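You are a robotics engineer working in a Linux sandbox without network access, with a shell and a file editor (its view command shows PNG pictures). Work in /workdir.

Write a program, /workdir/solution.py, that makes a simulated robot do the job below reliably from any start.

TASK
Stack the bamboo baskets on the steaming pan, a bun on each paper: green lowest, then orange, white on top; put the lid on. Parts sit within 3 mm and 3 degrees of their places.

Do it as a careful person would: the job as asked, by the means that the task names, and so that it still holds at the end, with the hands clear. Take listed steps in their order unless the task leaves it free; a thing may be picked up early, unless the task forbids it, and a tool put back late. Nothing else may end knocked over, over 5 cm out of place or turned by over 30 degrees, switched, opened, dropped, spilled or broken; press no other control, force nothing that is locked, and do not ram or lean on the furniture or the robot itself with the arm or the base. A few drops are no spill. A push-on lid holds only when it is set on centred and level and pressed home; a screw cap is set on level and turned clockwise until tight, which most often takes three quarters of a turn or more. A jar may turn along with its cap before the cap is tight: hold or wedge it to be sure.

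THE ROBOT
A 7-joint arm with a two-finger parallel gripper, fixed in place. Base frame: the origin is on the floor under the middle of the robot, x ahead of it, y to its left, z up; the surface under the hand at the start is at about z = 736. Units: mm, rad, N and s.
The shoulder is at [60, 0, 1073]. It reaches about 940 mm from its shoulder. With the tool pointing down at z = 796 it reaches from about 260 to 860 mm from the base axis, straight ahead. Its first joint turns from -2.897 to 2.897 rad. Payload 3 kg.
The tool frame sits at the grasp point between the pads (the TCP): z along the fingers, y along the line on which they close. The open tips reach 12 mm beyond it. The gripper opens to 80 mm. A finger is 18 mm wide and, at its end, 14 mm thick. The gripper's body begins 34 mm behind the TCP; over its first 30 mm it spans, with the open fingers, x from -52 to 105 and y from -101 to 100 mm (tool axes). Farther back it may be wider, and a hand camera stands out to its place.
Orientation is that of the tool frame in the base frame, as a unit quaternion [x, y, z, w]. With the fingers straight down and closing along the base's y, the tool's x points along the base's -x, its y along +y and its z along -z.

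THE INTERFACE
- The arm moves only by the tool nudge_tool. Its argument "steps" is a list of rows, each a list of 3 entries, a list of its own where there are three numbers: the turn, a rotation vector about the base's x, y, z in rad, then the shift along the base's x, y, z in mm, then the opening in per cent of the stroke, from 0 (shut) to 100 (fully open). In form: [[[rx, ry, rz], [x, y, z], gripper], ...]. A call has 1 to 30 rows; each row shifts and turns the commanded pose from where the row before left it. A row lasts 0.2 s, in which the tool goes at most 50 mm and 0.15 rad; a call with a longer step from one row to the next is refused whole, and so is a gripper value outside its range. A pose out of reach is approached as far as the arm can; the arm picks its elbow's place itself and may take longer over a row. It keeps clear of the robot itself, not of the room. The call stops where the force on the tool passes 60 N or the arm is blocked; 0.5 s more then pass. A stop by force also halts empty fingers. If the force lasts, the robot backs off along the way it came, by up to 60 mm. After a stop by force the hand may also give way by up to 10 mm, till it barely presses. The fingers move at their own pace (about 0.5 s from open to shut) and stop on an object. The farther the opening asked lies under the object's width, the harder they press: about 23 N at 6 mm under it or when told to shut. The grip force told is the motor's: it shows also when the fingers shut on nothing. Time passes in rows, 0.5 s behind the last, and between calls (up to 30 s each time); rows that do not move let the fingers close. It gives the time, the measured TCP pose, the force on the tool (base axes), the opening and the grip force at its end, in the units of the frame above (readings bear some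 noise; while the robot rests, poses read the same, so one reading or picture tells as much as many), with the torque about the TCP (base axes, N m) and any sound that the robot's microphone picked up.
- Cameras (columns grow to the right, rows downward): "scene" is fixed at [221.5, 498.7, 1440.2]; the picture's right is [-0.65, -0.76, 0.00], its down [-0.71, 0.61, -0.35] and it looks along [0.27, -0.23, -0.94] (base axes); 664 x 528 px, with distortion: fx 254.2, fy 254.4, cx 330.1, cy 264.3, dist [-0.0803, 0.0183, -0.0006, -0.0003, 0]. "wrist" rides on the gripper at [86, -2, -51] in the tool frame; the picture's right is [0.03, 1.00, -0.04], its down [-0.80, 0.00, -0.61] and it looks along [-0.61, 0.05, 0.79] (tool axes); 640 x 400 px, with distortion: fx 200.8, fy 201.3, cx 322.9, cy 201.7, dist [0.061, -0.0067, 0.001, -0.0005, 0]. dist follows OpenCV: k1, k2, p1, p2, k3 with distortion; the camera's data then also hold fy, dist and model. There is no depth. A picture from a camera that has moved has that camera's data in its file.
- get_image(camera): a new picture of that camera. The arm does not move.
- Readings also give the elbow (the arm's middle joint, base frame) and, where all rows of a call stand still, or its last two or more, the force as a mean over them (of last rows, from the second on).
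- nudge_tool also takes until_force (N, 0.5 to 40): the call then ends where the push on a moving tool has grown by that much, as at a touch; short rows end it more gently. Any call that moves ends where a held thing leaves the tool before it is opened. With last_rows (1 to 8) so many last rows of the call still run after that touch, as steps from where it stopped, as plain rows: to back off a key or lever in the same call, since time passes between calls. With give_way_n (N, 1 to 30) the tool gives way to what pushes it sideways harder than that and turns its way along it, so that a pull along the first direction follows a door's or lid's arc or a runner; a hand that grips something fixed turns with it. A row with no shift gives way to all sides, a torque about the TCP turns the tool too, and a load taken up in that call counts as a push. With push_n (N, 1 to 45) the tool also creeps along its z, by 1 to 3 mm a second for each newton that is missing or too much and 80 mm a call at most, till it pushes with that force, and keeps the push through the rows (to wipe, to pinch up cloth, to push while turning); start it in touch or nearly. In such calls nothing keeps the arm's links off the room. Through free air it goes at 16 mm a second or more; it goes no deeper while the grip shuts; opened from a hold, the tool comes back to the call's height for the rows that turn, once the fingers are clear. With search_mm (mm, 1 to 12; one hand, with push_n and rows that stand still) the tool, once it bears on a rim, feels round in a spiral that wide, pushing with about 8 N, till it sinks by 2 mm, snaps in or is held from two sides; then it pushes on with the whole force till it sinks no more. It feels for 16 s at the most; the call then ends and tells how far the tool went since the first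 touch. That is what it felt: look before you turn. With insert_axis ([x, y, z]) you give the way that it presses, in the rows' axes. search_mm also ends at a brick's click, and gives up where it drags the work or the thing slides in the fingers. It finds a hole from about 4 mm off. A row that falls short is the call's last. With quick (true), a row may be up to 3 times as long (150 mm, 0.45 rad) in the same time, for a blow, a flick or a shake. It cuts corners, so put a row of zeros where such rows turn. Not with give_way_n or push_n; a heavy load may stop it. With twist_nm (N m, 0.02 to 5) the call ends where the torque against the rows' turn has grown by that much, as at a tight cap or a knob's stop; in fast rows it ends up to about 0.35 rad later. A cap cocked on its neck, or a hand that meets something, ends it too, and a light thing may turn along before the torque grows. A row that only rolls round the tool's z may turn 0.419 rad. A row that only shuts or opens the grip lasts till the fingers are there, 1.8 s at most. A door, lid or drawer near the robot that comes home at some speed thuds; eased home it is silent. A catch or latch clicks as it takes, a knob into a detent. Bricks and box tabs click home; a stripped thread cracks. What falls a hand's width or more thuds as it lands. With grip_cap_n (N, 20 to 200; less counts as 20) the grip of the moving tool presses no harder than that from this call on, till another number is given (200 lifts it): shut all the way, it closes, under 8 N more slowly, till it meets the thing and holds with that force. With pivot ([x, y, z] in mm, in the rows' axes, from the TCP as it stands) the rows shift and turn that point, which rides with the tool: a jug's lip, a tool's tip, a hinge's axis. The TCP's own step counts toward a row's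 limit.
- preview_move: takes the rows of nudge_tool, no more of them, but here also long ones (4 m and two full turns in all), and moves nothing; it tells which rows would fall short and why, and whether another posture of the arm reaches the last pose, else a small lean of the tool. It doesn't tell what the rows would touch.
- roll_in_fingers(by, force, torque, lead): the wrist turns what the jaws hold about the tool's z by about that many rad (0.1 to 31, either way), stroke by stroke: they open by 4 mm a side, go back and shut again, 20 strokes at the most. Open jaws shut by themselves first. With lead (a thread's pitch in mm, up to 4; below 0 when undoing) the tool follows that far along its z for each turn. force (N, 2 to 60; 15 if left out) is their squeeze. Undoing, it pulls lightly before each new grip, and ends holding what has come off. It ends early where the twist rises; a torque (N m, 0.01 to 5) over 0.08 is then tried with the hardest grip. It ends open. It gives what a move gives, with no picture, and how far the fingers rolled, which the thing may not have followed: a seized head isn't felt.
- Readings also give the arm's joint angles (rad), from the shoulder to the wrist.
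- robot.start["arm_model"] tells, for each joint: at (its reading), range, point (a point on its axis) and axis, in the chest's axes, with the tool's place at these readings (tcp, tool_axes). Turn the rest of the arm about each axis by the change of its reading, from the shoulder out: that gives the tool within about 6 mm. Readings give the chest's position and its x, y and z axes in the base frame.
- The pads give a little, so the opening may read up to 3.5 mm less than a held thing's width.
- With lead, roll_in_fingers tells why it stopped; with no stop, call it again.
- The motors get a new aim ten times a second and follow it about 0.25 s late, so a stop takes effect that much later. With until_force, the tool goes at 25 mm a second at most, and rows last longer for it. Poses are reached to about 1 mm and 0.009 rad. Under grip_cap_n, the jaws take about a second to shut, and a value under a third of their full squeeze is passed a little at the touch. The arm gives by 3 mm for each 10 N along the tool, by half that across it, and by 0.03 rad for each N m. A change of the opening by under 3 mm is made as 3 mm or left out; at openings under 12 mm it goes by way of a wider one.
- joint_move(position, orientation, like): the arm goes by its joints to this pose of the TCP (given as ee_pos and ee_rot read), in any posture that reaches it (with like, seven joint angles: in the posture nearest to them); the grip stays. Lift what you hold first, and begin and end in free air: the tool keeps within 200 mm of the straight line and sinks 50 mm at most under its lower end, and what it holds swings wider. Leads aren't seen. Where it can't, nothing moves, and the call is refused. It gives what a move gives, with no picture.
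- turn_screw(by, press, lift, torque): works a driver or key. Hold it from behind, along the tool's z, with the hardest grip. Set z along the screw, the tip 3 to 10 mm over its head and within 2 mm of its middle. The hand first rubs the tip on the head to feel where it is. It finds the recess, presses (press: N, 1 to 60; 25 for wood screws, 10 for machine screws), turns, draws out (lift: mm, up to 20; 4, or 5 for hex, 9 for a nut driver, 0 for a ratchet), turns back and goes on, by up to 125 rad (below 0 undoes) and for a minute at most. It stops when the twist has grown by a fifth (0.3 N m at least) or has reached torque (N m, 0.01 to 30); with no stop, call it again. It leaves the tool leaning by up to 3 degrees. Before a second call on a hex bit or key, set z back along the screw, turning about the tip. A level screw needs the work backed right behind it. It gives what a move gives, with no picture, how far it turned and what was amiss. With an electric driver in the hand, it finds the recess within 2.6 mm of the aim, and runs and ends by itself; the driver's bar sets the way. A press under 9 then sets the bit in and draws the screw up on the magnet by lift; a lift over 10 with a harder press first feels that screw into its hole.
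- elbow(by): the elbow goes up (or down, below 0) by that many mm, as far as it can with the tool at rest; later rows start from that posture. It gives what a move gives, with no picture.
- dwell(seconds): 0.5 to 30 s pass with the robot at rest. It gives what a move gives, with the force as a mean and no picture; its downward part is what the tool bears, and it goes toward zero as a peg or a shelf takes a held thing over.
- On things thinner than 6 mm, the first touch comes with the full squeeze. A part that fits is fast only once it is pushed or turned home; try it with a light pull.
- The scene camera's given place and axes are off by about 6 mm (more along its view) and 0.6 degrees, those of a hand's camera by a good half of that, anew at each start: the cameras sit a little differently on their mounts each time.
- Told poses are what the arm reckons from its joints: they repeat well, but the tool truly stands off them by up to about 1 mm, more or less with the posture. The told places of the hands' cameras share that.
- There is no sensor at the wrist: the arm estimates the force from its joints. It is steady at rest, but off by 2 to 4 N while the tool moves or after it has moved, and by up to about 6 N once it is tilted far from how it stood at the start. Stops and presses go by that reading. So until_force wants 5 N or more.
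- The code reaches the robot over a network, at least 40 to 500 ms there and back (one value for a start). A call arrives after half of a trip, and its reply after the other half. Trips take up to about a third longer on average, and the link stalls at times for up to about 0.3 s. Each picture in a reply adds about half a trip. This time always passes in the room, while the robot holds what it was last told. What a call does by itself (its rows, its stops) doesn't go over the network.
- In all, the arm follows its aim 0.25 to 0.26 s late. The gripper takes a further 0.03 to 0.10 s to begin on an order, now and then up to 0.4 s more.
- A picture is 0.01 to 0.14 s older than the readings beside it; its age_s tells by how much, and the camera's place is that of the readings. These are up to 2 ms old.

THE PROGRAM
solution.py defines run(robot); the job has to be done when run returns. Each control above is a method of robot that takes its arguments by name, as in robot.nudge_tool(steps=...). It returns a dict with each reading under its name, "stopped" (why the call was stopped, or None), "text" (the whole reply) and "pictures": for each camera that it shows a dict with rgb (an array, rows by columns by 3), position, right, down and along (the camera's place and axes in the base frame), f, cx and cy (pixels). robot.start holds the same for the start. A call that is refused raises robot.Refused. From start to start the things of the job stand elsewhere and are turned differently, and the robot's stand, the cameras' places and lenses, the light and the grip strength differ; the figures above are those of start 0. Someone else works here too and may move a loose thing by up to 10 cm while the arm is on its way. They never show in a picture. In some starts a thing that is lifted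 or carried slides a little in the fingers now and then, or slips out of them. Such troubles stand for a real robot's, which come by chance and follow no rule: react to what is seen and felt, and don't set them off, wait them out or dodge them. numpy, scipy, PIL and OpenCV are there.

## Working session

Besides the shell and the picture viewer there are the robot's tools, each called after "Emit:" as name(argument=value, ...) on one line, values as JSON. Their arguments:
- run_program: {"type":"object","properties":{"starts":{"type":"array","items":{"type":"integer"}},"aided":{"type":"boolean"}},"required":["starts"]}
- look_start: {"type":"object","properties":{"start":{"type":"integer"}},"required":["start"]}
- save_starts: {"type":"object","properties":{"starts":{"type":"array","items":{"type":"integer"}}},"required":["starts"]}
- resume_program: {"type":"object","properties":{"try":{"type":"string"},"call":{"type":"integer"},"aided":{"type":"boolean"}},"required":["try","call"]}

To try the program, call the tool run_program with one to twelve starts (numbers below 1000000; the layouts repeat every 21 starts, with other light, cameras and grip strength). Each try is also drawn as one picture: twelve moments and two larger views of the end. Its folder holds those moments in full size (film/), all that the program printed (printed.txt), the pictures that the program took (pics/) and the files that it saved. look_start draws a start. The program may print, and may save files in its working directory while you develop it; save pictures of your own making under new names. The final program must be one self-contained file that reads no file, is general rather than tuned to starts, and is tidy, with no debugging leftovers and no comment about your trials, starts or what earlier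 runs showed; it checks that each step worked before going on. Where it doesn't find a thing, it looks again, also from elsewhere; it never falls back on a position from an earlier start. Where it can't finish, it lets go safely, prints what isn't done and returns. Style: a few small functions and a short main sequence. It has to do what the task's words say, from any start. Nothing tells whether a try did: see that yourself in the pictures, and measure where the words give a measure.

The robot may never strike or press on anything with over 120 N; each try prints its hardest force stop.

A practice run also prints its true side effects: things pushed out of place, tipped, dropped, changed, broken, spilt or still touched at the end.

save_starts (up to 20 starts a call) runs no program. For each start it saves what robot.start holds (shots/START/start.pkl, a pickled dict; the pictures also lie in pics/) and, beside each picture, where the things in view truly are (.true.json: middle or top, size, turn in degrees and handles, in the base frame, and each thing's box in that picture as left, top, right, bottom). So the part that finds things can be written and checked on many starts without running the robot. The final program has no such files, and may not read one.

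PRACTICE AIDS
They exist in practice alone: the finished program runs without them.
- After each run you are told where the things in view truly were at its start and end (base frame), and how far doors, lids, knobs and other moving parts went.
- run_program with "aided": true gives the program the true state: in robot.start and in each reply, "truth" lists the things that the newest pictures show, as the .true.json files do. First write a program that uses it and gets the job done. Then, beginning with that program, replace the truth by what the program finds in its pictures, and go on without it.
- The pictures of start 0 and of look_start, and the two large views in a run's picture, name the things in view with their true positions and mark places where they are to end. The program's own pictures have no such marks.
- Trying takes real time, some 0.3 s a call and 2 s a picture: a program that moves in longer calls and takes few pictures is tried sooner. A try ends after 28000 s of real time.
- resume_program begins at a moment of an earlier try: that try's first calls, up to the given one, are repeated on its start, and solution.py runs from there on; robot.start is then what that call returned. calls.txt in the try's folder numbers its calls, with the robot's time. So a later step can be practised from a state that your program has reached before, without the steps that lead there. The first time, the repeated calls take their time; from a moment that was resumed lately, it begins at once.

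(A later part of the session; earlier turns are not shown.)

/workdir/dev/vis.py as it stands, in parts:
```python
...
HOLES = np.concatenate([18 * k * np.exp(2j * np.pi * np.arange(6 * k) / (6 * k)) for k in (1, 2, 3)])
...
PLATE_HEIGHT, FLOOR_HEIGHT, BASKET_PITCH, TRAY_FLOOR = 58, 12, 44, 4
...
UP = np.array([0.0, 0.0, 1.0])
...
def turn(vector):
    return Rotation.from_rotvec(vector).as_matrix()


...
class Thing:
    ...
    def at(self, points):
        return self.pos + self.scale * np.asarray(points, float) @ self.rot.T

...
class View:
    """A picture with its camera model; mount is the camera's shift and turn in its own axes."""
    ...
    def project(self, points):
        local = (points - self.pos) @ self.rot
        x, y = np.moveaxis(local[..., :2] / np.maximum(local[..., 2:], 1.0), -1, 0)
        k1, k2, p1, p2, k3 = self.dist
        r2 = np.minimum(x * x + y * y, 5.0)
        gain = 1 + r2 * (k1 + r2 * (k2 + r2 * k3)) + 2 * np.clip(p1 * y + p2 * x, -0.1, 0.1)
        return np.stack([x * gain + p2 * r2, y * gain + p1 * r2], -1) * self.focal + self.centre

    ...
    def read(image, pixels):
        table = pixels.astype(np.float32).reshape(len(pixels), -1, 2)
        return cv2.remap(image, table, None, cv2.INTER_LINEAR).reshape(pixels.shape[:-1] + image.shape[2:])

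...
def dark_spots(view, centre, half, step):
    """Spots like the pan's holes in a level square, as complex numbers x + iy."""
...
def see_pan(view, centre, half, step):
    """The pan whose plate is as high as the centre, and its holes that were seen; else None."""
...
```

```bash
cd /workdir && ls -la . dev runs && cat dev/vis.py
```

```text
.:
total 32
drwxr-xr-x  7 agent agent 4096 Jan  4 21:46 .
drwxr-xr-x 22 root  root  4096 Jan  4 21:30 ..
drwxr-xr-x  2 agent agent 4096 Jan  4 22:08 dev
drwxr-xr-x  2 agent agent 4096 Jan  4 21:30 pics
drwxr-xr-x 13 agent agent 4096 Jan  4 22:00 runs
drwxr-xr-x 42 agent agent 4096 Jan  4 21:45 shots
-rw-r--r--  1 agent agent 2252 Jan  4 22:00 solution.py
drwxr-xr-x  3 agent agent 4096 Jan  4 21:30 start0

dev:
total 14288
drwxr-xr-x 2 agent agent    4096 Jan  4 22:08 .
drwxr-xr-x 7 agent agent    4096 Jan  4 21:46 ..
-rw-r--r-- 1 agent agent     910 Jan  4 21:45 a.py
-rw-r--r-- 1 agent agent     782 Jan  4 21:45 b.py
-rw-r--r-- 1 agent agent    1416 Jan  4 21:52 c.py
-rw-r--r-- 1 agent agent    2737 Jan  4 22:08 cal.pkl
-rw-r--r-- 1 agent agent    1578 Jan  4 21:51 cam.py
-rw-r--r-- 1 agent agent    2585 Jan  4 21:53 d.py
-rw-r--r-- 1 agent agent    1541 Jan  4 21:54 e.py
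-rw-r--r-- 1 agent agent     961 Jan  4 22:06 f.py
-rw-r--r-- 1 agent agent     176 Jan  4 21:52 fix0.npy
-rw-r--r-- 1 agent agent     737 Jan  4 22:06 g.py
-rw-r--r-- 1 agent agent 2941041 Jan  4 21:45 g0.png
-rw-r--r-- 1 agent agent 3104294 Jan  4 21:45 g1.png
-rw-r--r-- 1 agent agent 3154980 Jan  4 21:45 g2.png
-rw-r--r-- 1 agent agent 3208060 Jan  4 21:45 g3.png
-rw-r--r-- 1 agent agent     642 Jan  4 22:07 h.py
-rw-r--r-- 1 agent agent    3947 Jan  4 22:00 probe.py
-rw-r--r-- 1 agent agent    1035 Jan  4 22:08 t1.py
-rw-r--r-- 1 agent agent 1111664 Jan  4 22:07 v1.png
-rw-r--r-- 1 agent agent 1017026 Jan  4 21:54 v2.png
-rw-r--r-- 1 agent agent   16368 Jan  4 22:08 vis.py

runs:
total 52
drwxr-xr-x 13 agent agent 4096 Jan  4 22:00 .
drwxr-xr-x  7 agent agent 4096 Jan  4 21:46 ..
drwxr-xr-x  4 agent agent 4096 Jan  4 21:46 003_start0
drwxr-xr-x  4 agent agent 4096 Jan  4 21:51 004_start0
drwxr-xr-x  4 agent agent 4096 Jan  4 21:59 005_start0
drwxr-xr-x  4 agent agent 4096 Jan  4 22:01 006_start10
drwxr-xr-x  4 agent agent 4096 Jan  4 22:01 006_start13
drwxr-xr-x  4 agent agent 4096 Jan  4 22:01 006_start17
drwxr-xr-x  4 agent agent 4096 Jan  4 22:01 006_start22
drwxr-xr-x  4 agent agent 4096 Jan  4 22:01 006_start23
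drwxr-xr-x  4 agent agent 4096 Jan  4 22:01 006_start24
drwxr-xr-x  4 agent agent 4096 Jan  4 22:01 006_start28
drwxr-xr-x  4 agent agent 4096 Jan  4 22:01 006_start6
"""Stacks three bamboo baskets with buns on the steaming pan and puts the lid on.

Lengths are in mm, angles in rad. The shapes are those of a kit of nominal size. The kit's
real scale, the table's height and the hand camera's mounting error are measured on the pan.
"""
from dataclasses import dataclass, field, replace

import cv2
import numpy as np
from numpy.linalg import norm
from scipy import ndimage
from scipy.optimize import least_squares
from scipy.spatial import cKDTree
from scipy.spatial.transform import Rotation

LAYERS = ("green", "orange", "white")
PROFILES = {  # the (radius, height) of circles on each kind of thing
    "pan": [(80, 0), (80, 30), (86, 58), (68, 64)],
    "basket": [(75, 0.5), (74.5, 22), (75, 44), (68.5, 50), (65, 50), (65, 42), (65, 34), (65, 24)],
    "lid": [(75, 0.5), (75, 18), (55, 23), (35, 27), (12, 52), (9, 55)],
    "bun": [(14, 1), (17.3, 5), (18.5, 10), (18, 15), (16, 19), (12, 23), (4, 30)],
}
HOLES = np.concatenate([18 * k * np.exp(2j * np.pi * np.arange(6 * k) / (6 * k)) for k in (1, 2, 3)])
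PAPERS = np.array([[36 * np.cos(a), 36 * np.sin(a), 12] for a in np.radians([90, 210, 330])])
PAPER_RADIUS, BUN_RADIUS, BUN_MIDDLE = 22, 18.5, 11
PLATE_HEIGHT, FLOOR_HEIGHT, BASKET_PITCH, TRAY_FLOOR = 58, 12, 44, 4
ROUGH_TABLE = 738
UP = np.array([0.0, 0.0, 1.0])


# ---------------------------------------------------------------- geometry

def turn(vector):
    return Rotation.from_rotvec(vector).as_matrix()


def heading(angle):
    return np.stack([np.cos(angle), np.sin(angle), np.zeros_like(angle)], -1)


def circle(radius, height, count):
    return radius * heading(np.arange(count) * 2 * np.pi / count) + height * UP


def grid(centre, half, step):
    """A square of level points around the centre."""
    x, y = np.mgrid[-half:half + step:step, -half:half + step:step]
    return np.stack([x, y, 0 * x], -1) + centre


def apart(a, b):
    """The distance as seen from above."""
    return norm((np.asarray(a) - b)[..., :2], axis=-1)


@dataclass(eq=False)
class Thing:
    kind: str
    pos: np.ndarray  # the middle of its foot
    scale: float
    rot: np.ndarray = field(default_factory=lambda: np.eye(3))
    colour: str = ""
    support: float = 0.0  # the share of its edges that the last picture bore out

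    def at(self, points):
        return self.pos + self.scale * np.asarray(points, float) @ self.rot.T

    def surface(self):
        count = 48 if self.kind == "bun" else 96
        return self.at(np.concatenate([circle(r, z, count) for r, z in PROFILES[self.kind]]))

    @property
    def tilt(self):
        return np.arccos(min(self.rot[2, 2], 1.0))


def hand_boxes(opening):
    """The lower and upper corners of boxes that enclose the hand, in tool axes; fingers first."""
    gap = opening / 2
    finger = [([-9, gap, -7], [9, gap + 15, 12.2]), ([-10, gap, -14], [10, gap + 20, -7]),
              ([-10.5, gap, -34], [10.5, gap + 26, -14])]
    other = [([a[0], -b[1], a[2]], [b[0], -a[1], b[2]]) for a, b in finger]
    body = [([-21, -102, -110], [21, 102, -34]), ([-54, -25, -110], [-21, 25, -45]),
            ([72, -22, -110], [118, 22, -46]), ([21, -12, -110], [72, 12, -68]),
            ([-50, -95, -260], [50, 95, -100])]
    return np.array(finger + other + body, float)


# ---------------------------------------------------------------- seeing

class View:
    """A picture with its camera model; mount is the camera's shift and turn in its own axes."""

    def __init__(self, picture, mount):
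        axes = np.array([picture["right"], picture["down"], picture["along"]], float).T
        self.picture = picture
        self.pos = picture["position"] + axes @ mount[:3]
        self.rot = axes @ turn(mount[3:])
        self.focal = np.array([picture["f"], picture.get("fy", picture["f"])])
        self.centre = np.array([picture["cx"], picture["cy"]])
        self.dist = np.array(picture.get("dist", np.zeros(5)), float)
        self.rgb = picture["rgb"].astype(np.float32)
        self.clear = np.ones(self.rgb.shape[:2], np.float32)

    def project(self, points):
        local = (points - self.pos) @ self.rot
        x, y = np.moveaxis(local[..., :2] / np.maximum(local[..., 2:], 1.0), -1, 0)
        k1, k2, p1, p2, k3 = self.dist
        r2 = np.minimum(x * x + y * y, 5.0)
        gain = 1 + r2 * (k1 + r2 * (k2 + r2 * k3)) + 2 * np.clip(p1 * y + p2 * x, -0.1, 0.1)
        return np.stack([x * gain + p2 * r2, y * gain + p1 * r2], -1) * self.focal + self.centre

    def rays(self, pixels):
        bent = ((pixels - self.centre) / self.focal).reshape(-1, 1, 2)
        flat = cv2.undistortPoints(bent, np.eye(3), self.dist)[:, 0]
        return np.c_[flat, np.ones(len(flat))] @ self.rot.T

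    @staticmethod
    def read(image, pixels):
        table = pixels.astype(np.float32).reshape(len(pixels), -1, 2)
        return cv2.remap(image, table, None, cv2.INTER_LINEAR).reshape(pixels.shape[:-1] + image.shape[2:])

    def colours(self, points):
        return self.read(self.rgb, self.project(points))

    def shows(self, points):
        return self.read(self.clear, self.project(points)) > 0.99

    def without(self, solids):
        """The same view with these convex solids, each given by points, masked out."""
        masked = object.__new__(View)
        masked.__dict__.update(self.__dict__, clear=self.clear.copy())
        for points in solids:
            hull = cv2.convexHull(np.round(self.project(points)).astype(np.int32))
            cv2.fillConvexPoly(masked.clear, hull, 0)
            cv2.polylines(masked.clear, [hull], True, 0, 3)
        return masked


def warmth(rgb):
    """High on bamboo; about zero or below on paper, metal and the table."""
    return (rgb[..., 0] - rgb[..., 2]) / (rgb[..., 0] + rgb[..., 2] + 20)


def peaks(score, least, size):
    """The indices of the local maxima over a least value, best first."""
    found = np.argwhere((score == ndimage.maximum_filter(score, size)) & (score > least))
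    return sorted(map(tuple, found), key=lambda index: -score[index])


def meeting_point(origin_a, ray_a, origin_b, ray_b):
    """The point of ray b that is nearest to ray a, and by how much the rays miss."""
    a, b = np.linalg.lstsq(np.c_[ray_a, -ray_b], origin_b - origin_a, rcond=None)[0]
    return origin_b + b * ray_b, norm(origin_a + a * ray_a - origin_b - b * ray_b)


def dark_spots(view, centre, half, step):
    """Spots like the pan's holes in a level square, as complex numbers x + iy."""
    points = grid(centre, half, step)
    grey = view.colours(points).mean(-1)
    plain = cv2.morphologyEx(grey, cv2.MORPH_CLOSE, np.ones((int(11 / step) | 1,) * 2))
    depth = plain - grey
    dark = (depth > 0.15 * plain + 5) & (depth > 0.5 * ndimage.maximum_filter(depth, int(9 / step)))
    _, _, stats, middles = cv2.connectedComponentsWithStats(dark.astype(np.uint8))
    sizes = stats[:, 2:4] * step
    xy = points[0, 0, :2] + step * middles[(sizes.min(1) > 3.5) & (sizes.max(1) < 13), ::-1]
    return xy[:, 0] + 1j * xy[:, 1]


def see_pan(view, centre, half, step):
    """The pan whose plate is as high as the centre, and its holes that were seen; else None."""
    spots = dark_spots(view, centre, half, step)
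    tree = cKDTree(np.c_[spots.real, spots.imag])
    a, b = spots[tree.query_pairs(44, output_type="ndarray")].T
    guesses = ((a + b)[:, None] / 2 + (a - b)[:, None] / 36 * HOLES)[abs(a - b) > 29]
    if not len(guesses):
        return None
    misses, nearest = tree.query(np.stack([guesses.real, guesses.imag], -1))
    best = np.minimum(misses, 4).sum(1).argmin()
    hit = misses[best] < 4
    if hit.sum() < 24:
        return None
    holes = spots[nearest[best, hit]]
    spin, middle = np.polyfit(HOLES[hit], holes, 1)
    pan = Thing("pan", np.array([middle.real, middle.imag, centre[2] - PLATE_HEIGHT * abs(spin)]),
                abs(spin), turn(np.angle(spin) * UP))
    return pan, np.c_[holes.real, holes.imag, np.full(len(holes), centre[2])]


def fit_mount(pan, sightings):
    """The camera's mounting error, the pan and the misfit in px, from (picture, holes' pixels) pairs."""
    def moved(x):
        return replace(pan, pos=pan.pos + x[6:9], scale=pan.scale + x[9], rot=turn(x[10] * UP) @ pan.rot)

    def errors(x):
        holes = moved(x).at(np.c_[HOLES.real, HOLES.imag, np.full(len(HOLES), PLATE_HEIGHT)])
        rows = [x[:3] / 4, x[3:6] / 0.01]
        for picture, pixels in sightings:
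            expected = View(picture, x[:6]).project(holes)
            shift = np.median(pixels - expected[cKDTree(expected).query(pixels)[1]], axis=0)
            rows.append((pixels - expected[cKDTree(expected + shift).query(pixels)[1]]).ravel())
        return np.concatenate(rows)

    result = least_squares(errors, np.zeros(11), x_scale="jac", loss="soft_l1", f_scale=0.5)
    return result.x[:6], moved(result.x), np.percentile(abs(result.fun), 90)


def in_open(view, basket, points):
    """Which points in a basket the camera sees over its rim."""
    eye, local = ((p - basket.pos) @ basket.rot / basket.scale for p in (view.pos, points))
    crossing = local + (eye - local) * (50 - local[..., 2:]) / (eye[2] - local[..., 2:])
    return (norm(crossing[..., :2], axis=-1) < 63) & view.shows(points)


def turned_to_papers(view, basket):
    """The basket turned about its axis so that its papers lie where the picture is white."""
    discs = (PAPERS[:, None] + np.r_[circle(10, 0, 8), circle(19, 0, 24)]).reshape(-1, 3)

    def whiteness(guess):
        points = guess.at(discs)
        rgb = view.colours(points)
        return ((np.clip((0.12 - warmth(rgb)) * 12, -1, 1) - (rgb[:, 0] < 60)) * in_open(view, guess, points)).sum()

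    turns = np.radians(sorted(range(-60, 60, 3), key=abs))
    return max((replace(basket, rot=basket.rot @ turn(a * UP)) for a in turns), key=whiteness)


def model_edges(view, thing):
    """The visible points on a thing's outline and papers, with normals in the picture that lead off it."""
    def normals(points):
        pixels = view.project(points)
        along = np.roll(pixels, 1, 0) - np.roll(pixels, -1, 0)
        across = along[:, ::-1] * [1, -1] / (norm(along, axis=1, keepdims=True) + 1e-9)
        return across * np.sign((across * (pixels - pixels.mean(0))).sum(1, keepdims=True))

    surface = thing.surface()
    outline = surface[cv2.convexHull(view.project(surface).astype(np.float32), returnPoints=False)[:, 0]]
    edges = [np.c_[outline, normals(outline)][view.shows(outline)]]
    if thing.kind == "basket":
        for paper in PAPERS:
            rim = thing.at(paper + circle(PAPER_RADIUS, 0, 30))
            edges.append(np.c_[rim, -normals(rim)][in_open(view, thing, rim)])
    return np.hsplit(np.concatenate(edges), [3])


def picture_edges(view, pixels, normals, reach, bamboo):
    """How far along each normal the picture has an edge, and whether it has one."""
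    steps = np.arange(-reach - 1.5, reach + 1.6, 0.5)
    line = pixels[:, None] + normals[:, None] * steps[:, None]
    strip = view.read(view.rgb, line)
    if bamboo and reach > 2.5:
        slope = -ndimage.gaussian_filter1d(np.clip(warmth(strip), 0, 0.22), 2, axis=1, order=1) / 0.006
    elif bamboo:
        slope = -ndimage.gaussian_filter1d(strip[..., 0] - strip[..., 2], 1.2, axis=1, order=1) / 2
    else:
        slope = norm(ndimage.gaussian_filter1d(strip, 1.2, axis=1, order=1) @ (2.5 * np.eye(3) - 0.5), axis=-1) / 2.5
    slope = slope * ndimage.minimum_filter1d(view.read(view.clear, line) > 0.99, 7, axis=1)
    best = (slope * np.exp(-0.5 * (steps / reach) ** 2))[:, 2:-2].argmax(1) + 2
    rows = np.arange(len(best))
    best = best + np.argmax([slope[rows, best + k] for k in (-1, 0, 1)], axis=0) - 1
    before, top, after = (slope[rows, best + k] for k in (-1, 0, 1))
    fine = np.clip((after - before) / np.maximum(2 * top - before - after, 1e-6), -1, 1)
    return steps[best] + 0.25 * fine, top > np.maximum(1, np.maximum(before, after))


def fit(view, thing, slack=8, free=False):
    """The thing moved by up to about slack onto its edges in the picture: level, or also free to rise and tilt."""
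    used = [0, 1] + [2, 3, 4] * free + [5] * (thing.kind == "basket")
    reach = max(slack * view.focal[0] / norm(thing.pos - view.pos), 2.0)
    for reach in np.maximum(reach * np.array([1, 0.7, 0.4, 0.2, 0, 0]), 2.0):
        points, normals = model_edges(view, thing)
        if len(points) < 16:
            return replace(thing, support=0.0)
        pixels = view.project(points)
        offsets, found = picture_edges(view, pixels, normals, reach, thing.kind != "bun")
        motions = [*np.eye(3), *(np.cross(axis, points - thing.pos) / 60 for axis in np.eye(3))]
        rates = np.array([((view.project(points + motions[k]) - pixels) * normals).sum(1) for k in used]).T
        change = np.zeros(6)
        for spread in reach * np.array([1, 0.5, 0.3, 0.3, 0.3]):
            weighted = rates.T * found / (1 + ((offsets - rates @ change[used]) / spread) ** 2) ** 2
            change[used] = np.linalg.solve(weighted @ rates + 0.05 * np.eye(len(used)), weighted @ offsets)
        thing = replace(thing, pos=thing.pos + change[:3], rot=turn(change[3:] / 60) @ thing.rot,
                        support=np.mean(found & (abs(offsets - rates @ change[used]) < 1.2)))
    return thing


def see_bamboo(view, centre, half, scale):
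    """The baskets and lids that stand as high as the centre, in a square around it."""
    points = grid(centre + 30 * UP, half, 4)
    room = 4 * ndimage.distance_transform_edt(ndimage.binary_fill_holes(warmth(view.colours(points)) > 0.1))
    things = []
    for index in peaks(ndimage.gaussian_filter(room, 1.5), 45, 15):
        foot = points[index] - 30 * UP
        basket = fit(view, Thing("basket", foot, scale), 25)
        basket = fit(view, turned_to_papers(view, basket))
        lid = fit(view, Thing("lid", foot, scale), 25)
        top = lid.at(np.concatenate([circle(r, 25, 40) for r in (25, 35, 45, 55)]))
        red = view.colours(top)[view.shows(top), 0]
        even = len(red) > 80 and np.percentile(red, 6) > 0.68 * np.percentile(red, 90)
        best = lid if even else basket
        if best.support > 0.6 and all(apart(best.pos, other.pos) > 60 for other in things):
            things.append(best)
    return things


def pleats(view, bun):
    """How strongly the picture shows pleats that run to the bun's top, and the share of its texture that they are."""
    radii, heights = np.arange(7, 17), [26, 25.5, 25, 24.3, 23.7, 23, 22.2, 21.3, 20.2, 19]
    twists = [0.043, 0.036, 0.028, 0.017, 0, -0.024, -0.053, -0.086, -0.12, -0.15]
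    rings = np.array([circle(r, z, 96) @ turn(t * UP).T for r, z, t in zip(radii, heights, twists)])
    waves = np.fft.rfft(np.log(view.colours(bun.at(rings)).mean(-1) + 10))[:, 9:20] / 48
    strength = norm(waves.mean(0))
    return strength, strength ** 2 * len(waves) / (norm(waves) ** 2 + 1e-9)


def bun_colour(rgb):
    red, green, blue = rgb + 5
    if green > 1.1 * red and green > 1.25 * blue:
        return "green"
    return "orange" if red > 1.5 * blue and red > 1.15 * green else "white"


def see_buns(view, centre, half, scale):
    """The buns that stand about as high as the centre, in a square around it."""
    middles = grid(centre + BUN_MIDDLE * scale * UP, half, 2.5)
    sight = middles - view.pos
    side = np.cross(sight, [1, 0, 0])
    axes = [a / norm(a, axis=-1, keepdims=True) for a in (side, np.cross(sight, side))]
    spokes = np.stack([x * axes[0] + y * axes[1] for x, y, _ in circle(1, 0, 24)], 2)
    inner, outer = (view.project(middles[:, :, None] + (17.7 * scale + d) * spokes) for d in (-2.5, 2.5))
    inside, outside = (np.log(view.read(view.rgb, pixels) + 15) for pixels in (inner, outer))
    contrast = norm((inside - outside) @ (2.5 * np.eye(3) - 0.5), axis=-1) * view.read(view.clear, outer)
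    mottling = norm((inside - inside.mean(-1, keepdims=True)).std(2), axis=-1)
    score = (contrast / (contrast + 0.3)).mean(2) - mottling
    buns = []
    for index in peaks(score, 0.3, 5)[:40]:
        bun = fit(view, Thing("bun", middles[index] - BUN_MIDDLE * scale * UP, scale), 3)
        strength, share = pleats(view, bun)
        bun.dbg = (score[index], bun.support, strength, share)
        bun.colour = bun_colour(np.median(view.colours(bun.at(circle(10, 24, 24))), axis=0))
        buns.append(bun)
    return buns
```

```bash
cd /workdir && cat dev/t1.py && cat dev/probe.py && cat solution.py
```

```text
import pickle,glob,time,sys
from vis import *
np.set_printoptions(precision=2,suppress=True,linewidth=200)
cal={}
for f in sorted(glob.glob('runs/006*/log.pkl')):
    L=pickle.load(open(f,'rb')); T=L[0][1]['truth']; P=[(n,r['pictures']['wrist']) for n,r,l in L[1:]]
    t=time.time(); out=[]
    for p in [L[0][1]['pictures']['scene']]+[p for n,p in P if n=='survey']:
        r=see_pan(View(p,np.zeros(6)),np.array([450,0,796.]),750,1.5); out.append(None if r is None else (len(r[1]),round(float(apart(r[0].pos,T[0]['centre'])),1)))
        if r: pan=r[0]
    t1=time.time(); S=[]
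    for n,p in P:
        if n=='pan':
            v=View(p,np.zeros(6)); r=see_pan(v,pan.at([0,0,58]),100,.5); S.append((p,v.project(r[1]))); out.append(len(r[1]))
            if len(S)==1: pan=r[0]
    m,pan,e=fit_mount(pan,S); cal[f]=(m,pan)
    print(f[9:16],out,m[:3],pan.at([0,0,32])-T[0]['centre'],'%.3f %.3f'%(pan.scale,(T[0]['size'][0]+T[1]['size'][0])/322),'%.2f'%e,'%.1f %.1f'%(t1-t,time.time()-t1))
pickle.dump(cal,open('dev/cal.pkl','wb'))
import numpy as np, pickle, cv2
from scipy.spatial.transform import Rotation as Rot
DOWN=Rot.from_quat([0,1,0,0])
def ori(yaw,tilt=0):
    return Rot.from_euler('z',yaw)*Rot.from_euler('y',tilt)*DOWN
class Arm:
    def __init__(s,robot):
        s.r=robot; s.last=robot.start; s.g=100; s.log=[]
    def go(s,p,R,g=None,step=45,show=None,**k):
        if g is not None: s.g=g/.8
        d=np.array(p)-s.last['ee_pos']; w=(R*Rot.from_quat(s.last['ee_rot']).inv()).as_rotvec()
        n=int(max(np.linalg.norm(d)/step,np.linalg.norm(w)/.14))+1
        rows=[[list(w/n),list(d/n),s.g]]*n
        for i in range(0,n,30):
            s.last=s.r.nudge_tool(steps=rows[i:i+30],**k)
        s.say(p,R)
    def say(s,p,R):
        l=s.last
        print(l['t'],l['ee_pos'],np.round(l['ee_pos']-np.array(p),1), np.round((Rot.from_quat(l['ee_rot'])*R.inv()).as_rotvec(),3),l['wrist_force'],l['width'],l['gripper_force'],l['stopped'])
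    def grip(s,g,**k):
        p,R=s.last['ee_pos'],Rot.from_quat(s.last['ee_rot'])
        s.g=g/.8; s.last=s.r.nudge_tool(steps=[[[0,0,0],[0,0,0],s.g]],**k); s.say(p,R)
    def pic(s,name,near=None,kind='bamboo'):
        r=s.r.get_image(camera='wrist'); 
        s.log.append((name,r,s.last))
        T=[t for t in r['truth'] if kind in t['name']]
        if T:
            t=min(T,key=lambda t:np.linalg.norm(np.subtract(t['centre'],s.last['ee_pos'] if near is None else near))); print('   ',name,t['centre'],t['yaw'],t['tilt'],t['foot_top_z'])
def run(robot):
    a=Arm(robot); Z=np.array([0,0,1.]); s=.978; z0=735.6
    az=lambda c:np.arctan2(c[1],c[0]-60)
    u=lambda t:np.array([np.cos(t),np.sin(t),0])
    p=np.array([380,400,z0]); R=ori(az(p))
    a.go(p+150*Z,R,30); a.go(p+25*Z,R); a.go(p+25*Z,R); a.go(p+25*Z,R); a.grip(30); a.grip(30)
    for h in (14,12,11,10,9,8): a.go(p+h*Z,R)
    a.go(p+150*Z,R)
    b=np.array([409.7,535.8,z0]); pan=np.array([523.6,387.8,z0+58*s]); t=az(b); R=ori(t+np.pi/2); g=b-70*s*u(t)+38*s*Z
    a.go(g+50*Z,R,30); a.go(g+30*Z,R); a.pic('hover'); a.go(g,R,until_force=8); a.grip(0); a.pic('closed'); a.go(g+100*Z,R); a.pic('lifted')
    t=az(pan); R=ori(t+np.pi/2); g=pan-70*s*u(t)+38*s*Z
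    a.go(g+40*Z,R); a.pic('over')
    for off in ([3,0,0],[2,0,0],[1,0,0],[-1,0,0],[-2,0,0],[-3,0,0],[0,0,0]):
        print('off',off)
        a.go(g+10*Z+off,R); a.go(g+10*Z+off,R); a.go(g-2*Z+off,R,step=2,until_force=6); a.pic('down'); 
    a.grip(30); a.pic('rel'); a.go(g+60*Z,R); 
    R=ori(t); a.go(pan+150*Z,R,80); a.pic('view')
    bt=min([x for x in a.log[-1][1]['truth'] if 'bamboo' in x['name']],key=lambda x:np.linalg.norm(x['centre']-pan))
    for k,(bun,yaw,lean) in enumerate([([724,158],1.0,.2),([782,202],.5,0.1),([608,182],0.2,0)]):
        bun=np.array(bun+[740.]); R=ori(yaw,lean); g=bun+17*Z
        a.go(g+170*Z,R,50); a.go(g+40*Z,R); a.pic('hover',kind='frozen'); a.go(g,R,until_force=8); a.grip(0); a.pic('closed',kind='frozen'); w=a.last['width']; a.go(g+150*Z,R)
        ang=np.radians(bt['yaw']+91+120*k); q=np.array(bt['centre'][:2]+[pan[2]+10.5*s])+36*s*u(ang); print('paper',q)
        yaw=t+(ang+np.pi-t+2.3)%(2*np.pi)-2.3; print('yawrel',yaw-t)
        g=q+17*Z; a.go(g+90*Z,ori(t+.8,lean)); R=ori(yaw,lean); a.go(g+50*Z,R); a.go(g+45*Z,R); a.pic('over',kind='frozen'); a.go(g,R,until_force=6); a.pic('down',kind='frozen'); a.grip(w+6); a.pic('rel',kind='frozen')
        a.go(g-R.apply([0,0,50]),R); a.go(pan+150*Z,R,80); a.pic('view',q,'frozen'); a.pic('view',q); a.go(pan+150*Z,ori(t+.8))
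    lid=np.array([203.4,636.3,z0]); R=ori(az(lid)); g=lid+46*s*Z
    a.go(g+170*Z,R,60); a.go(g+30*Z,R); a.pic('hover',kind='lid'); a.go(g,R,until_force=8); a.grip(0); a.pic('closed',kind='lid'); a.go(g+150*Z,R); a.pic('lifted',kind='lid')
    g=pan+90*s*Z; a.go(g+40*Z,R); a.go(g+15*Z,R); a.pic('over',kind='lid'); a.go(g-2*Z,R,step=2,until_force=6); a.grip(60); a.go(g+70*Z,R); a.pic('rel',kind='lid')
    pickle.dump(a.log,open('log.pkl','wb'))
    print(' '*3000)
import numpy as np, pickle, cv2
from scipy.spatial.transform import Rotation as Rot
DOWN=Rot.from_quat([0,1,0,0])
def ori(yaw,tilt=0):
    return Rot.from_euler('z',yaw)*Rot.from_euler('y',tilt)*DOWN
class Arm:
    def __init__(s,robot):
        s.r=robot; s.last=robot.start; s.g=100; s.log=[]
    def go(s,p,R,g=None,step=45,show=None,**k):
        if g is not None: s.g=g/.8
        d=np.array(p)-s.last['ee_pos']; w=(R*Rot.from_quat(s.last['ee_rot']).inv()).as_rotvec()
        n=int(max(np.linalg.norm(d)/step,np.linalg.norm(w)/.14))+1
        rows=[[list(w/n),list(d/n),s.g]]*n
        for i in range(0,n,30):
            s.last=s.r.nudge_tool(steps=rows[i:i+30],**k)
    def say(s,p,R):
        l=s.last
        print(l['t'],l['ee_pos'],np.round(l['ee_pos']-np.array(p),1), np.round((Rot.from_quat(l['ee_rot'])*R.inv()).as_rotvec(),3),l['wrist_force'],l['width'],l['gripper_force'],l['stopped'])
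    def grip(s,g,**k):
        p,R=s.last['ee_pos'],Rot.from_quat(s.last['ee_rot'])
        s.g=g/.8; s.last=s.r.nudge_tool(steps=[[[0,0,0],[0,0,0],s.g]],**k); s.say(p,R)
    def pic(s,name,near=None,kind='bamboo'):
        r=s.r.get_image(camera='wrist'); 
        s.log.append((name,r,s.last))

def run(robot):
    a=Arm(robot); T=robot.start['truth']; Z=np.array([0,0,1.])
    f=lambda n:[np.array(t['centre']) for t in T if n in t['name']]
    az=lambda c:np.arctan2(c[1],c[0]-60)
    u=lambda t:np.array([np.cos(t),np.sin(t),0])
    S=np.array([60,0,0.]); rad=lambda c:np.hypot(c[0]-60,c[1])
    pan=f('pan')[0]; tray=np.mean(f('frozen'),0)
    def view(name,c,yaw,tilt,dist):
        R=ori(az(c)+yaw,tilt); al=R.apply([-.4,0,.917]); p=c-al*dist-R.apply([89,0,-52])
        p=p-u(az(p))*max(0,rad(p)-770)
        a.go(p,R); a.pic(name)
    for d in (.55,0,-.55):
        t=az(pan)+d; a.go(S+430*u(t)+1100*Z,ori(t)); a.pic('survey')
    view('tray',tray,0,0,220)
    view('bun',f('white')[0],0,0,150)
    for yaw,tilt,d in [(-1.3,0,230),(0,-.4,210),(0,.4,230),(1.3,-.3,210),(2.6,0,190)]:
        view('pan',pan+[0,0,27],yaw,tilt,d)
    a.go(pan+200*Z,ori(az(pan)+1.3))
    view('basket',max(f('bamboo'),key=rad)+20*Z,1.57,0,200)
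    view('lid',f('lid')[0],0,0,200)
    pickle.dump([('start',robot.start,robot.start)]+a.log,open('log.pkl','wb'))
```

View /workdir/start0/pics/000_scene.png

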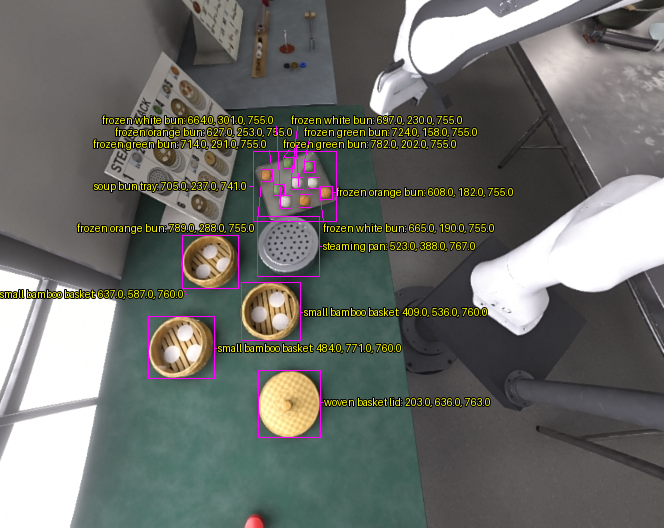

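```bash
cd /workdir && python3 -c "
import pickle,glob,numpy as np
for f in sorted(glob.glob('runs/006*/log.pkl')):
    L=pickle.load(open(f,'rb')); T=L[0][1]['truth']
    print(f)
    for t in T[:6]: print('  ',t)
    break
for n in range(0,40):
    s=pickle.load(open(f'shots/{n}/start.pkl','rb'))
    import json
    fs=glob.glob(f'shots/{n}/pics/*scene*.true.json')
    T=json.load(open(fs[0]))
    T=T if isinstance(T,list) else T.get('things',T)
    print(n,[(t['name'][:8],t['size']) for t in T if 'pan' in t['name'] or 'lid' in t['name']], [t['size'] for t in T if 'bamboo' in t['name']][:1], [t['size'] for t in T if 'frozen' in t['name']][:1])
"
```

```text
runs/006_start10/log.pkl
   {'name': 'steaming pan', 'centre': [468.0, 326.0, 776.0], 'size': [172.0, 172.0, 64.0], 'yaw': -56.0, 'tilt': 0, 'foot_top_z': [744.0, 808.0]}
   {'name': 'small bamboo basket', 'centre': [328.0, 507.0, 769.0], 'size': [150.0, 150.0, 50.0], 'yaw': -34.0, 'tilt': 0, 'foot_top_z': [744.0, 794.0]}
   {'name': 'frozen green bun', 'centre': [825.0, 93.0, 763.0], 'size': [37.0, 37.0, 30.0], 'yaw': -176.0, 'tilt': 0, 'foot_top_z': [748.0, 778.0]}
   {'name': 'frozen green bun', 'centre': [713.0, 277.0, 763.0], 'size': [37.0, 37.0, 30.0], 'yaw': -110.0, 'tilt': 0, 'foot_top_z': [748.0, 778.0]}
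   {'name': 'frozen green bun', 'centre': [863.0, 215.0, 763.0], 'size': [37.0, 37.0, 30.0], 'yaw': -23.0, 'tilt': 0, 'foot_top_z': [748.0, 778.0]}
   {'name': 'small bamboo basket', 'centre': [643.0, 552.0, 769.0], 'size': [150.0, 150.0, 50.0], 'yaw': 109.0, 'tilt': 0, 'foot_top_z': [744.0, 794.0]}
0 [('steaming', [168.0, 168.0, 63.0]), ('woven ba', [147.0, 147.0, 54.0])] [[147.0, 147.0, 49.0]] [[36.0, 36.0, 30.0]]
1 [('steaming', [175.0, 175.0, 65.0]), ('woven ba', [153.0, 153.0, 56.0])] [[153.0, 153.0, 51.0]] [[38.0, 38.0, 31.0]]
2 [('steaming', [160.0, 160.0, 59.0]), ('woven ba', [139.0, 139.0, 51.0])] [[139.0, 139.0, 46.0]] [[34.0, 34.0, 28.0]]
3 [('steaming', [186.0, 186.0, 69.0]), ('woven ba', [162.0, 162.0, 59.0])] [[162.0, 162.0, 54.0]] [[40.0, 40.0, 33.0]]
4 [('steaming', [171.0, 171.0, 63.0]), ('woven ba', [149.0, 149.0, 55.0])] [[149.0, 149.0, 50.0]] [[37.0, 37.0, 30.0]]
5 [('steaming', [163.0, 163.0, 61.0]), ('woven ba', [142.0, 142.0, 52.0])] [[142.0, 142.0, 47.0]] [[35.0, 35.0, 29.0]]
6 [('steaming', [180.0, 180.0, 67.0]), ('woven ba', [157.0, 157.0, 58.0])] [[157.0, 157.0, 52.0]] [[39.0, 39.0, 32.0]]
7 [('steaming', [185.0, 185.0, 69.0]), ('woven ba', [162.0, 162.0, 59.0])] [[162.0, 162.0, 54.0]] [[40.0, 40.0, 33.0]]
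8 [('steaming', [161.0, 161.0, 60.0]), ('woven ba', [140.0, 140.0, 51.0])] [[140.0, 140.0, 47.0]] [[35.0, 35.0, 28.0]]
9 [('steaming', [174.0, 174.0, 65.0]), ('woven ba', [151.0, 151.0, 56.0])] [[151.0, 151.0, 50.0]] [[37.0, 37.0, 31.0]]
10 [('steaming', [172.0, 172.0, 64.0]), ('woven ba', [150.0, 150.0, 55.0])] [[150.0, 150.0, 50.0]] [[37.0, 37.0, 30.0]]
11 [('steaming', [160.0, 160.0, 60.0]), ('woven ba', [140.0, 140.0, 51.0])] [[140.0, 140.0, 47.0]] [[34.0, 34.0, 28.0]]
12 [('steaming', [174.0, 174.0, 65.0]), ('woven ba', [152.0, 152.0, 56.0])] [[152.0, 152.0, 51.0]] [[37.0, 37.0, 31.0]]
13 [('steaming', [181.0, 181.0, 67.0]), ('woven ba', [158.0, 158.0, 58.0])] [[158.0, 158.0, 53.0]] [[39.0, 39.0, 32.0]]
14 [('steaming', [164.0, 164.0, 61.0]), ('woven ba', [143.0, 143.0, 52.0])] [[143.0, 143.0, 48.0]] [[35.0, 35.0, 29.0]]
15 [('steaming', [165.0, 165.0, 61.0]), ('woven ba', [144.0, 144.0, 53.0])] [[144.0, 144.0, 48.0]] [[35.0, 35.0, 29.0]]
16 [('steaming', [173.0, 173.0, 64.0]), ('woven ba', [151.0, 151.0, 55.0])] [[151.0, 151.0, 50.0]] [[37.0, 37.0, 31.0]]
17 [('steaming', [162.0, 162.0, 60.0]), ('woven ba', [141.0, 141.0, 52.0])] [[141.0, 141.0, 47.0]] [[35.0, 35.0, 29.0]]
18 [('steaming', [167.0, 167.0, 62.0]), ('woven ba', [146.0, 146.0, 53.0])] [[146.0, 146.0, 49.0]] [[36.0, 36.0, 30.0]]
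19 [('steaming', [171.0, 171.0, 63.0]), ('woven ba', [149.0, 149.0, 55.0])] [[149.0, 149.0, 50.0]] [[37.0, 37.0, 30.0]]
20 [('steaming', [176.0, 176.0, 66.0]), ('woven ba', [154.0, 154.0, 56.0])] [[154.0, 154.0, 51.0]] [[38.0, 38.0, 31.0]]
21 [('steaming', [168.0, 168.0, 63.0]), ('woven ba', [147.0, 147.0, 54.0])] [[147.0, 147.0, 49.0]] [[36.0, 36.0, 30.0]]
22 [('steaming', [175.0, 175.0, 65.0]), ('woven ba', [153.0, 153.0, 56.0])] [[153.0, 153.0, 51.0]] [[38.0, 38.0, 31.0]]
23 [('steaming', [160.0, 160.0, 59.0]), ('woven ba', [139.0, 139.0, 51.0])] [[139.0, 139.0, 46.0]] [[34.0, 34.0, 28.0]]
24 [('steaming', [186.0, 186.0, 69.0]), ('woven ba', [162.0, 162.0, 59.0])] [[162.0, 162.0, 54.0]] [[40.0, 40.0, 33.0]]
25 [('steaming', [171.0, 171.0, 63.0]), ('woven ba', [149.0, 149.0, 55.0])] [[149.0, 149.0, 50.0]] [[37.0, 37.0, 30.0]]
26 [('steaming', [163.0, 163.0, 61.0]), ('woven ba', [142.0, 142.0, 52.0])] [[142.0, 142.0, 47.0]] [[35.0, 35.0, 29.0]]
27 [('steaming', [180.0, 180.0, 67.0]), ('woven ba', [157.0, 157.0, 58.0])] [[157.0, 157.0, 52.0]] [[39.0, 39.0, 32.0]]
28 [('steaming', [185.0, 185.0, 69.0]), ('woven ba', [162.0, 162.0, 59.0])] [[162.0, 162.0, 54.0]] [[40.0, 40.0, 33.0]]
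29 [('steaming', [161.0, 161.0, 60.0]), ('woven ba', [140.0, 140.0, 51.0])] [[140.0, 140.0, 47.0]] [[35.0, 35.0, 28.0]]
30 [('steaming', [174.0, 174.0, 65.0]), ('woven ba', [151.0, 151.0, 56.0])] [[151.0, 151.0, 50.0]] [[37.0, 37.0, 31.0]]
31 [('steaming', [172.0, 172.0, 64.0]), ('woven ba', [150.0, 150.0, 55.0])] [[150.0, 150.0, 50.0]] [[37.0, 37.0, 30.0]]
32 [('steaming', [160.0, 160.0, 60.0]), ('woven ba', [140.0, 140.0, 51.0])] [[140.0, 140.0, 47.0]] [[34.0, 34.0, 28.0]]
33 [('steaming', [174.0, 174.0, 65.0]), ('woven ba', [152.0, 152.0, 56.0])] [[152.0, 152.0, 51.0]] [[37.0, 37.0, 31.0]]
34 [('steaming', [181.0, 181.0, 67.0]), ('woven ba', [158.0, 158.0, 58.0])] [[158.0, 158.0, 53.0]] [[39.0, 39.0, 32.0]]
35 [('steaming', [164.0, 164.0, 61.0]), ('woven ba', [143.0, 143.0, 52.0])] [[143.0, 143.0, 48.0]] [[35.0, 35.0, 29.0]]
36 [('steaming', [165.0, 165.0, 61.0]), ('woven ba', [144.0, 144.0, 53.0])] [[144.0, 144.0, 48.0]] [[35.0, 35.0, 29.0]]
37 [('steaming', [173.0, 173.0, 64.0]), ('woven ba', [151.0, 151.0, 55.0])] [[151.0, 151.0, 50.0]] [[37.0, 37.0, 31.0]]
38 [('steaming', [162.0, 162.0, 60.0]), ('woven ba', [141.0, 141.0, 52.0])] [[141.0, 141.0, 47.0]] [[35.0, 35.0, 29.0]]
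39 [('steaming', [167.0, 167.0, 62.0]), ('woven ba', [146.0, 146.0, 53.0])] [[146.0, 146.0, 49.0]] [[36.0, 36.0, 30.0]]
```

```bash
cd /workdir && python3 - <<'E'
import re
s=open('dev/vis.py').read()
a=s.index('def see_pan'); b=s.index('def in_open')
new='''def see_pan(view, centre, half, step):
    """The pan whose plate is as high as the centre and the places of the holes that were seen; else None."""
    spots = dark_spots(view, centre, half, step)
    tree = cKDTree(np.c_[spots.real, spots.imag])
    a, b = spots[tree.query_pairs(44, output_type="ndarray")].T
    guesses = ((a + b)[:, None] / 2 + (a - b)[:, None] / 36 * HOLES)[abs(a - b) > 29]
    if not len(guesses):
        return None
    misses, nearest = tree.query(np.stack([guesses.real, guesses.imag], -1))
    best = np.minimum(misses, 4).sum(1).argmin()
    hit = misses[best] < 4
    if hit.sum() < 24:
        return None
    holes = spots[nearest[best, hit]]
    spin, middle = np.polyfit(HOLES[hit], holes, 1)
    pan = Thing("pan", np.array([middle.real, middle.imag, centre[2] - PLATE_HEIGHT * abs(spin)]),
                abs(spin), turn(np.angle(spin) * UP))
    return pan, np.c_[holes.real, holes.imag, np.full(len(holes), centre[2])]


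def fit_mount(sightings):
    """The camera's mounting error, the pan and the misfit in px, from several (view, pan, holes)."""
    first = sightings[0][1]
    pattern = np.c_[HOLES.real, HOLES.imag, np.full(len(HOLES), PLATE_HEIGHT)]
    matches = [(view.picture, view.project(holes), cKDTree(replace(pan, rot=first.rot).at(pattern)).query(holes)[1])
               for view, pan, holes in sightings]

    def moved(x):
        return replace(first, pos=first.pos + x[6:9], scale=first.scale + x[9], rot=turn(x[10] * UP) @ first.rot)

    def errors(x):
        misses = [View(picture, x[:6]).project(moved(x).at(pattern[which])) - pixels
                  for picture, pixels, which in matches]
        return np.r_[x[:3] / 4, x[3:6] / 0.01, np.concatenate(misses).ravel()]

    result = least_squares(errors, np.zeros(11), x_scale="jac", loss="soft_l1", f_scale=0.5)
    return result.x[:6], moved(result.x), np.percentile(abs(result.fun), 90)


'''
open('dev/vis.py','w').write(s[:a]+new+s[b:])
E
cat > dev/t1.py <<'E'
import pickle,glob,time,sys
from vis import *
np.set_printoptions(precision=2,suppress=True,linewidth=200)
cal={}
for f in sorted(glob.glob('runs/006*/log.pkl')):
    L=pickle.load(open(f,'rb')); T=L[0][1]['truth']; P=[(n,r['pictures']['wrist']) for n,r,l in L[1:]]
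    t=time.time(); out=[]
    pan=see_pan(View(L[0][1]['pictures']['scene'],np.zeros(6)),np.array([450,0,796.]),750,1.5)[0]
    t1=time.time(); S=[]
    for n,p in P[5:]+P[:5]:
        v=View(p,np.zeros(6)); r=see_pan(v,pan.at([0,0,58]),110,.5)
        c=pan.at([0,0,58])-v.pos
        if r and -c[2]/norm(c)>.7: S.append((v,*r)); out.append((n,len(r[1])))
    m,pan,e=fit_mount(S); cal[f]=(m,pan)
    print(f[9:16],len(out),m[:3],pan.at([0,0,32])-T[0]['centre'],'%.3f %.3f'%(pan.scale,(T[0]['size'][0]+T[1]['size'][0])/322),'%.2f'%e,'%.1f %.1f'%(t1-t,time.time()-t1))
pickle.dump(cal,open('dev/cal.pkl','wb'))
E
python3 dev/t1.py
```

```text
start10 8 [-0.96  1.62  2.88] [-0.06 -0.64  0.69] 0.998 1.000 0.20 0.2 0.5
start13 7 [ 1.95 -0.2   6.09] [0.3  0.41 0.04] 1.053 1.053 0.14 0.2 0.5
start17 7 [-0.06  1.08  6.46] [0.39 0.36 0.3 ] 0.945 0.941 0.22 0.1 0.5
start22 7 [ 0.03  0.27 -5.12] [ 0.73 -0.6  -0.34] 1.016 1.019 0.16 0.1 0.4
start23 7 [1.02 0.66 6.74] [-1.15  0.01  0.54] 0.928 0.929 0.22 0.1 0.4
start24 7 [-1.87 -3.68  8.44] [-0.1  -1.24 -0.21] 1.078 1.081 0.19 0.1 0.5
start28 7 [-3.97  0.87 -0.49] [-0.57 -0.64  0.47] 1.080 1.078 0.17 0.1 0.4
start6/ 5 [-0.83 -2.5  -1.24] [-1.13  0.41  0.29] 1.048 1.047 0.14 0.2 0.4
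```

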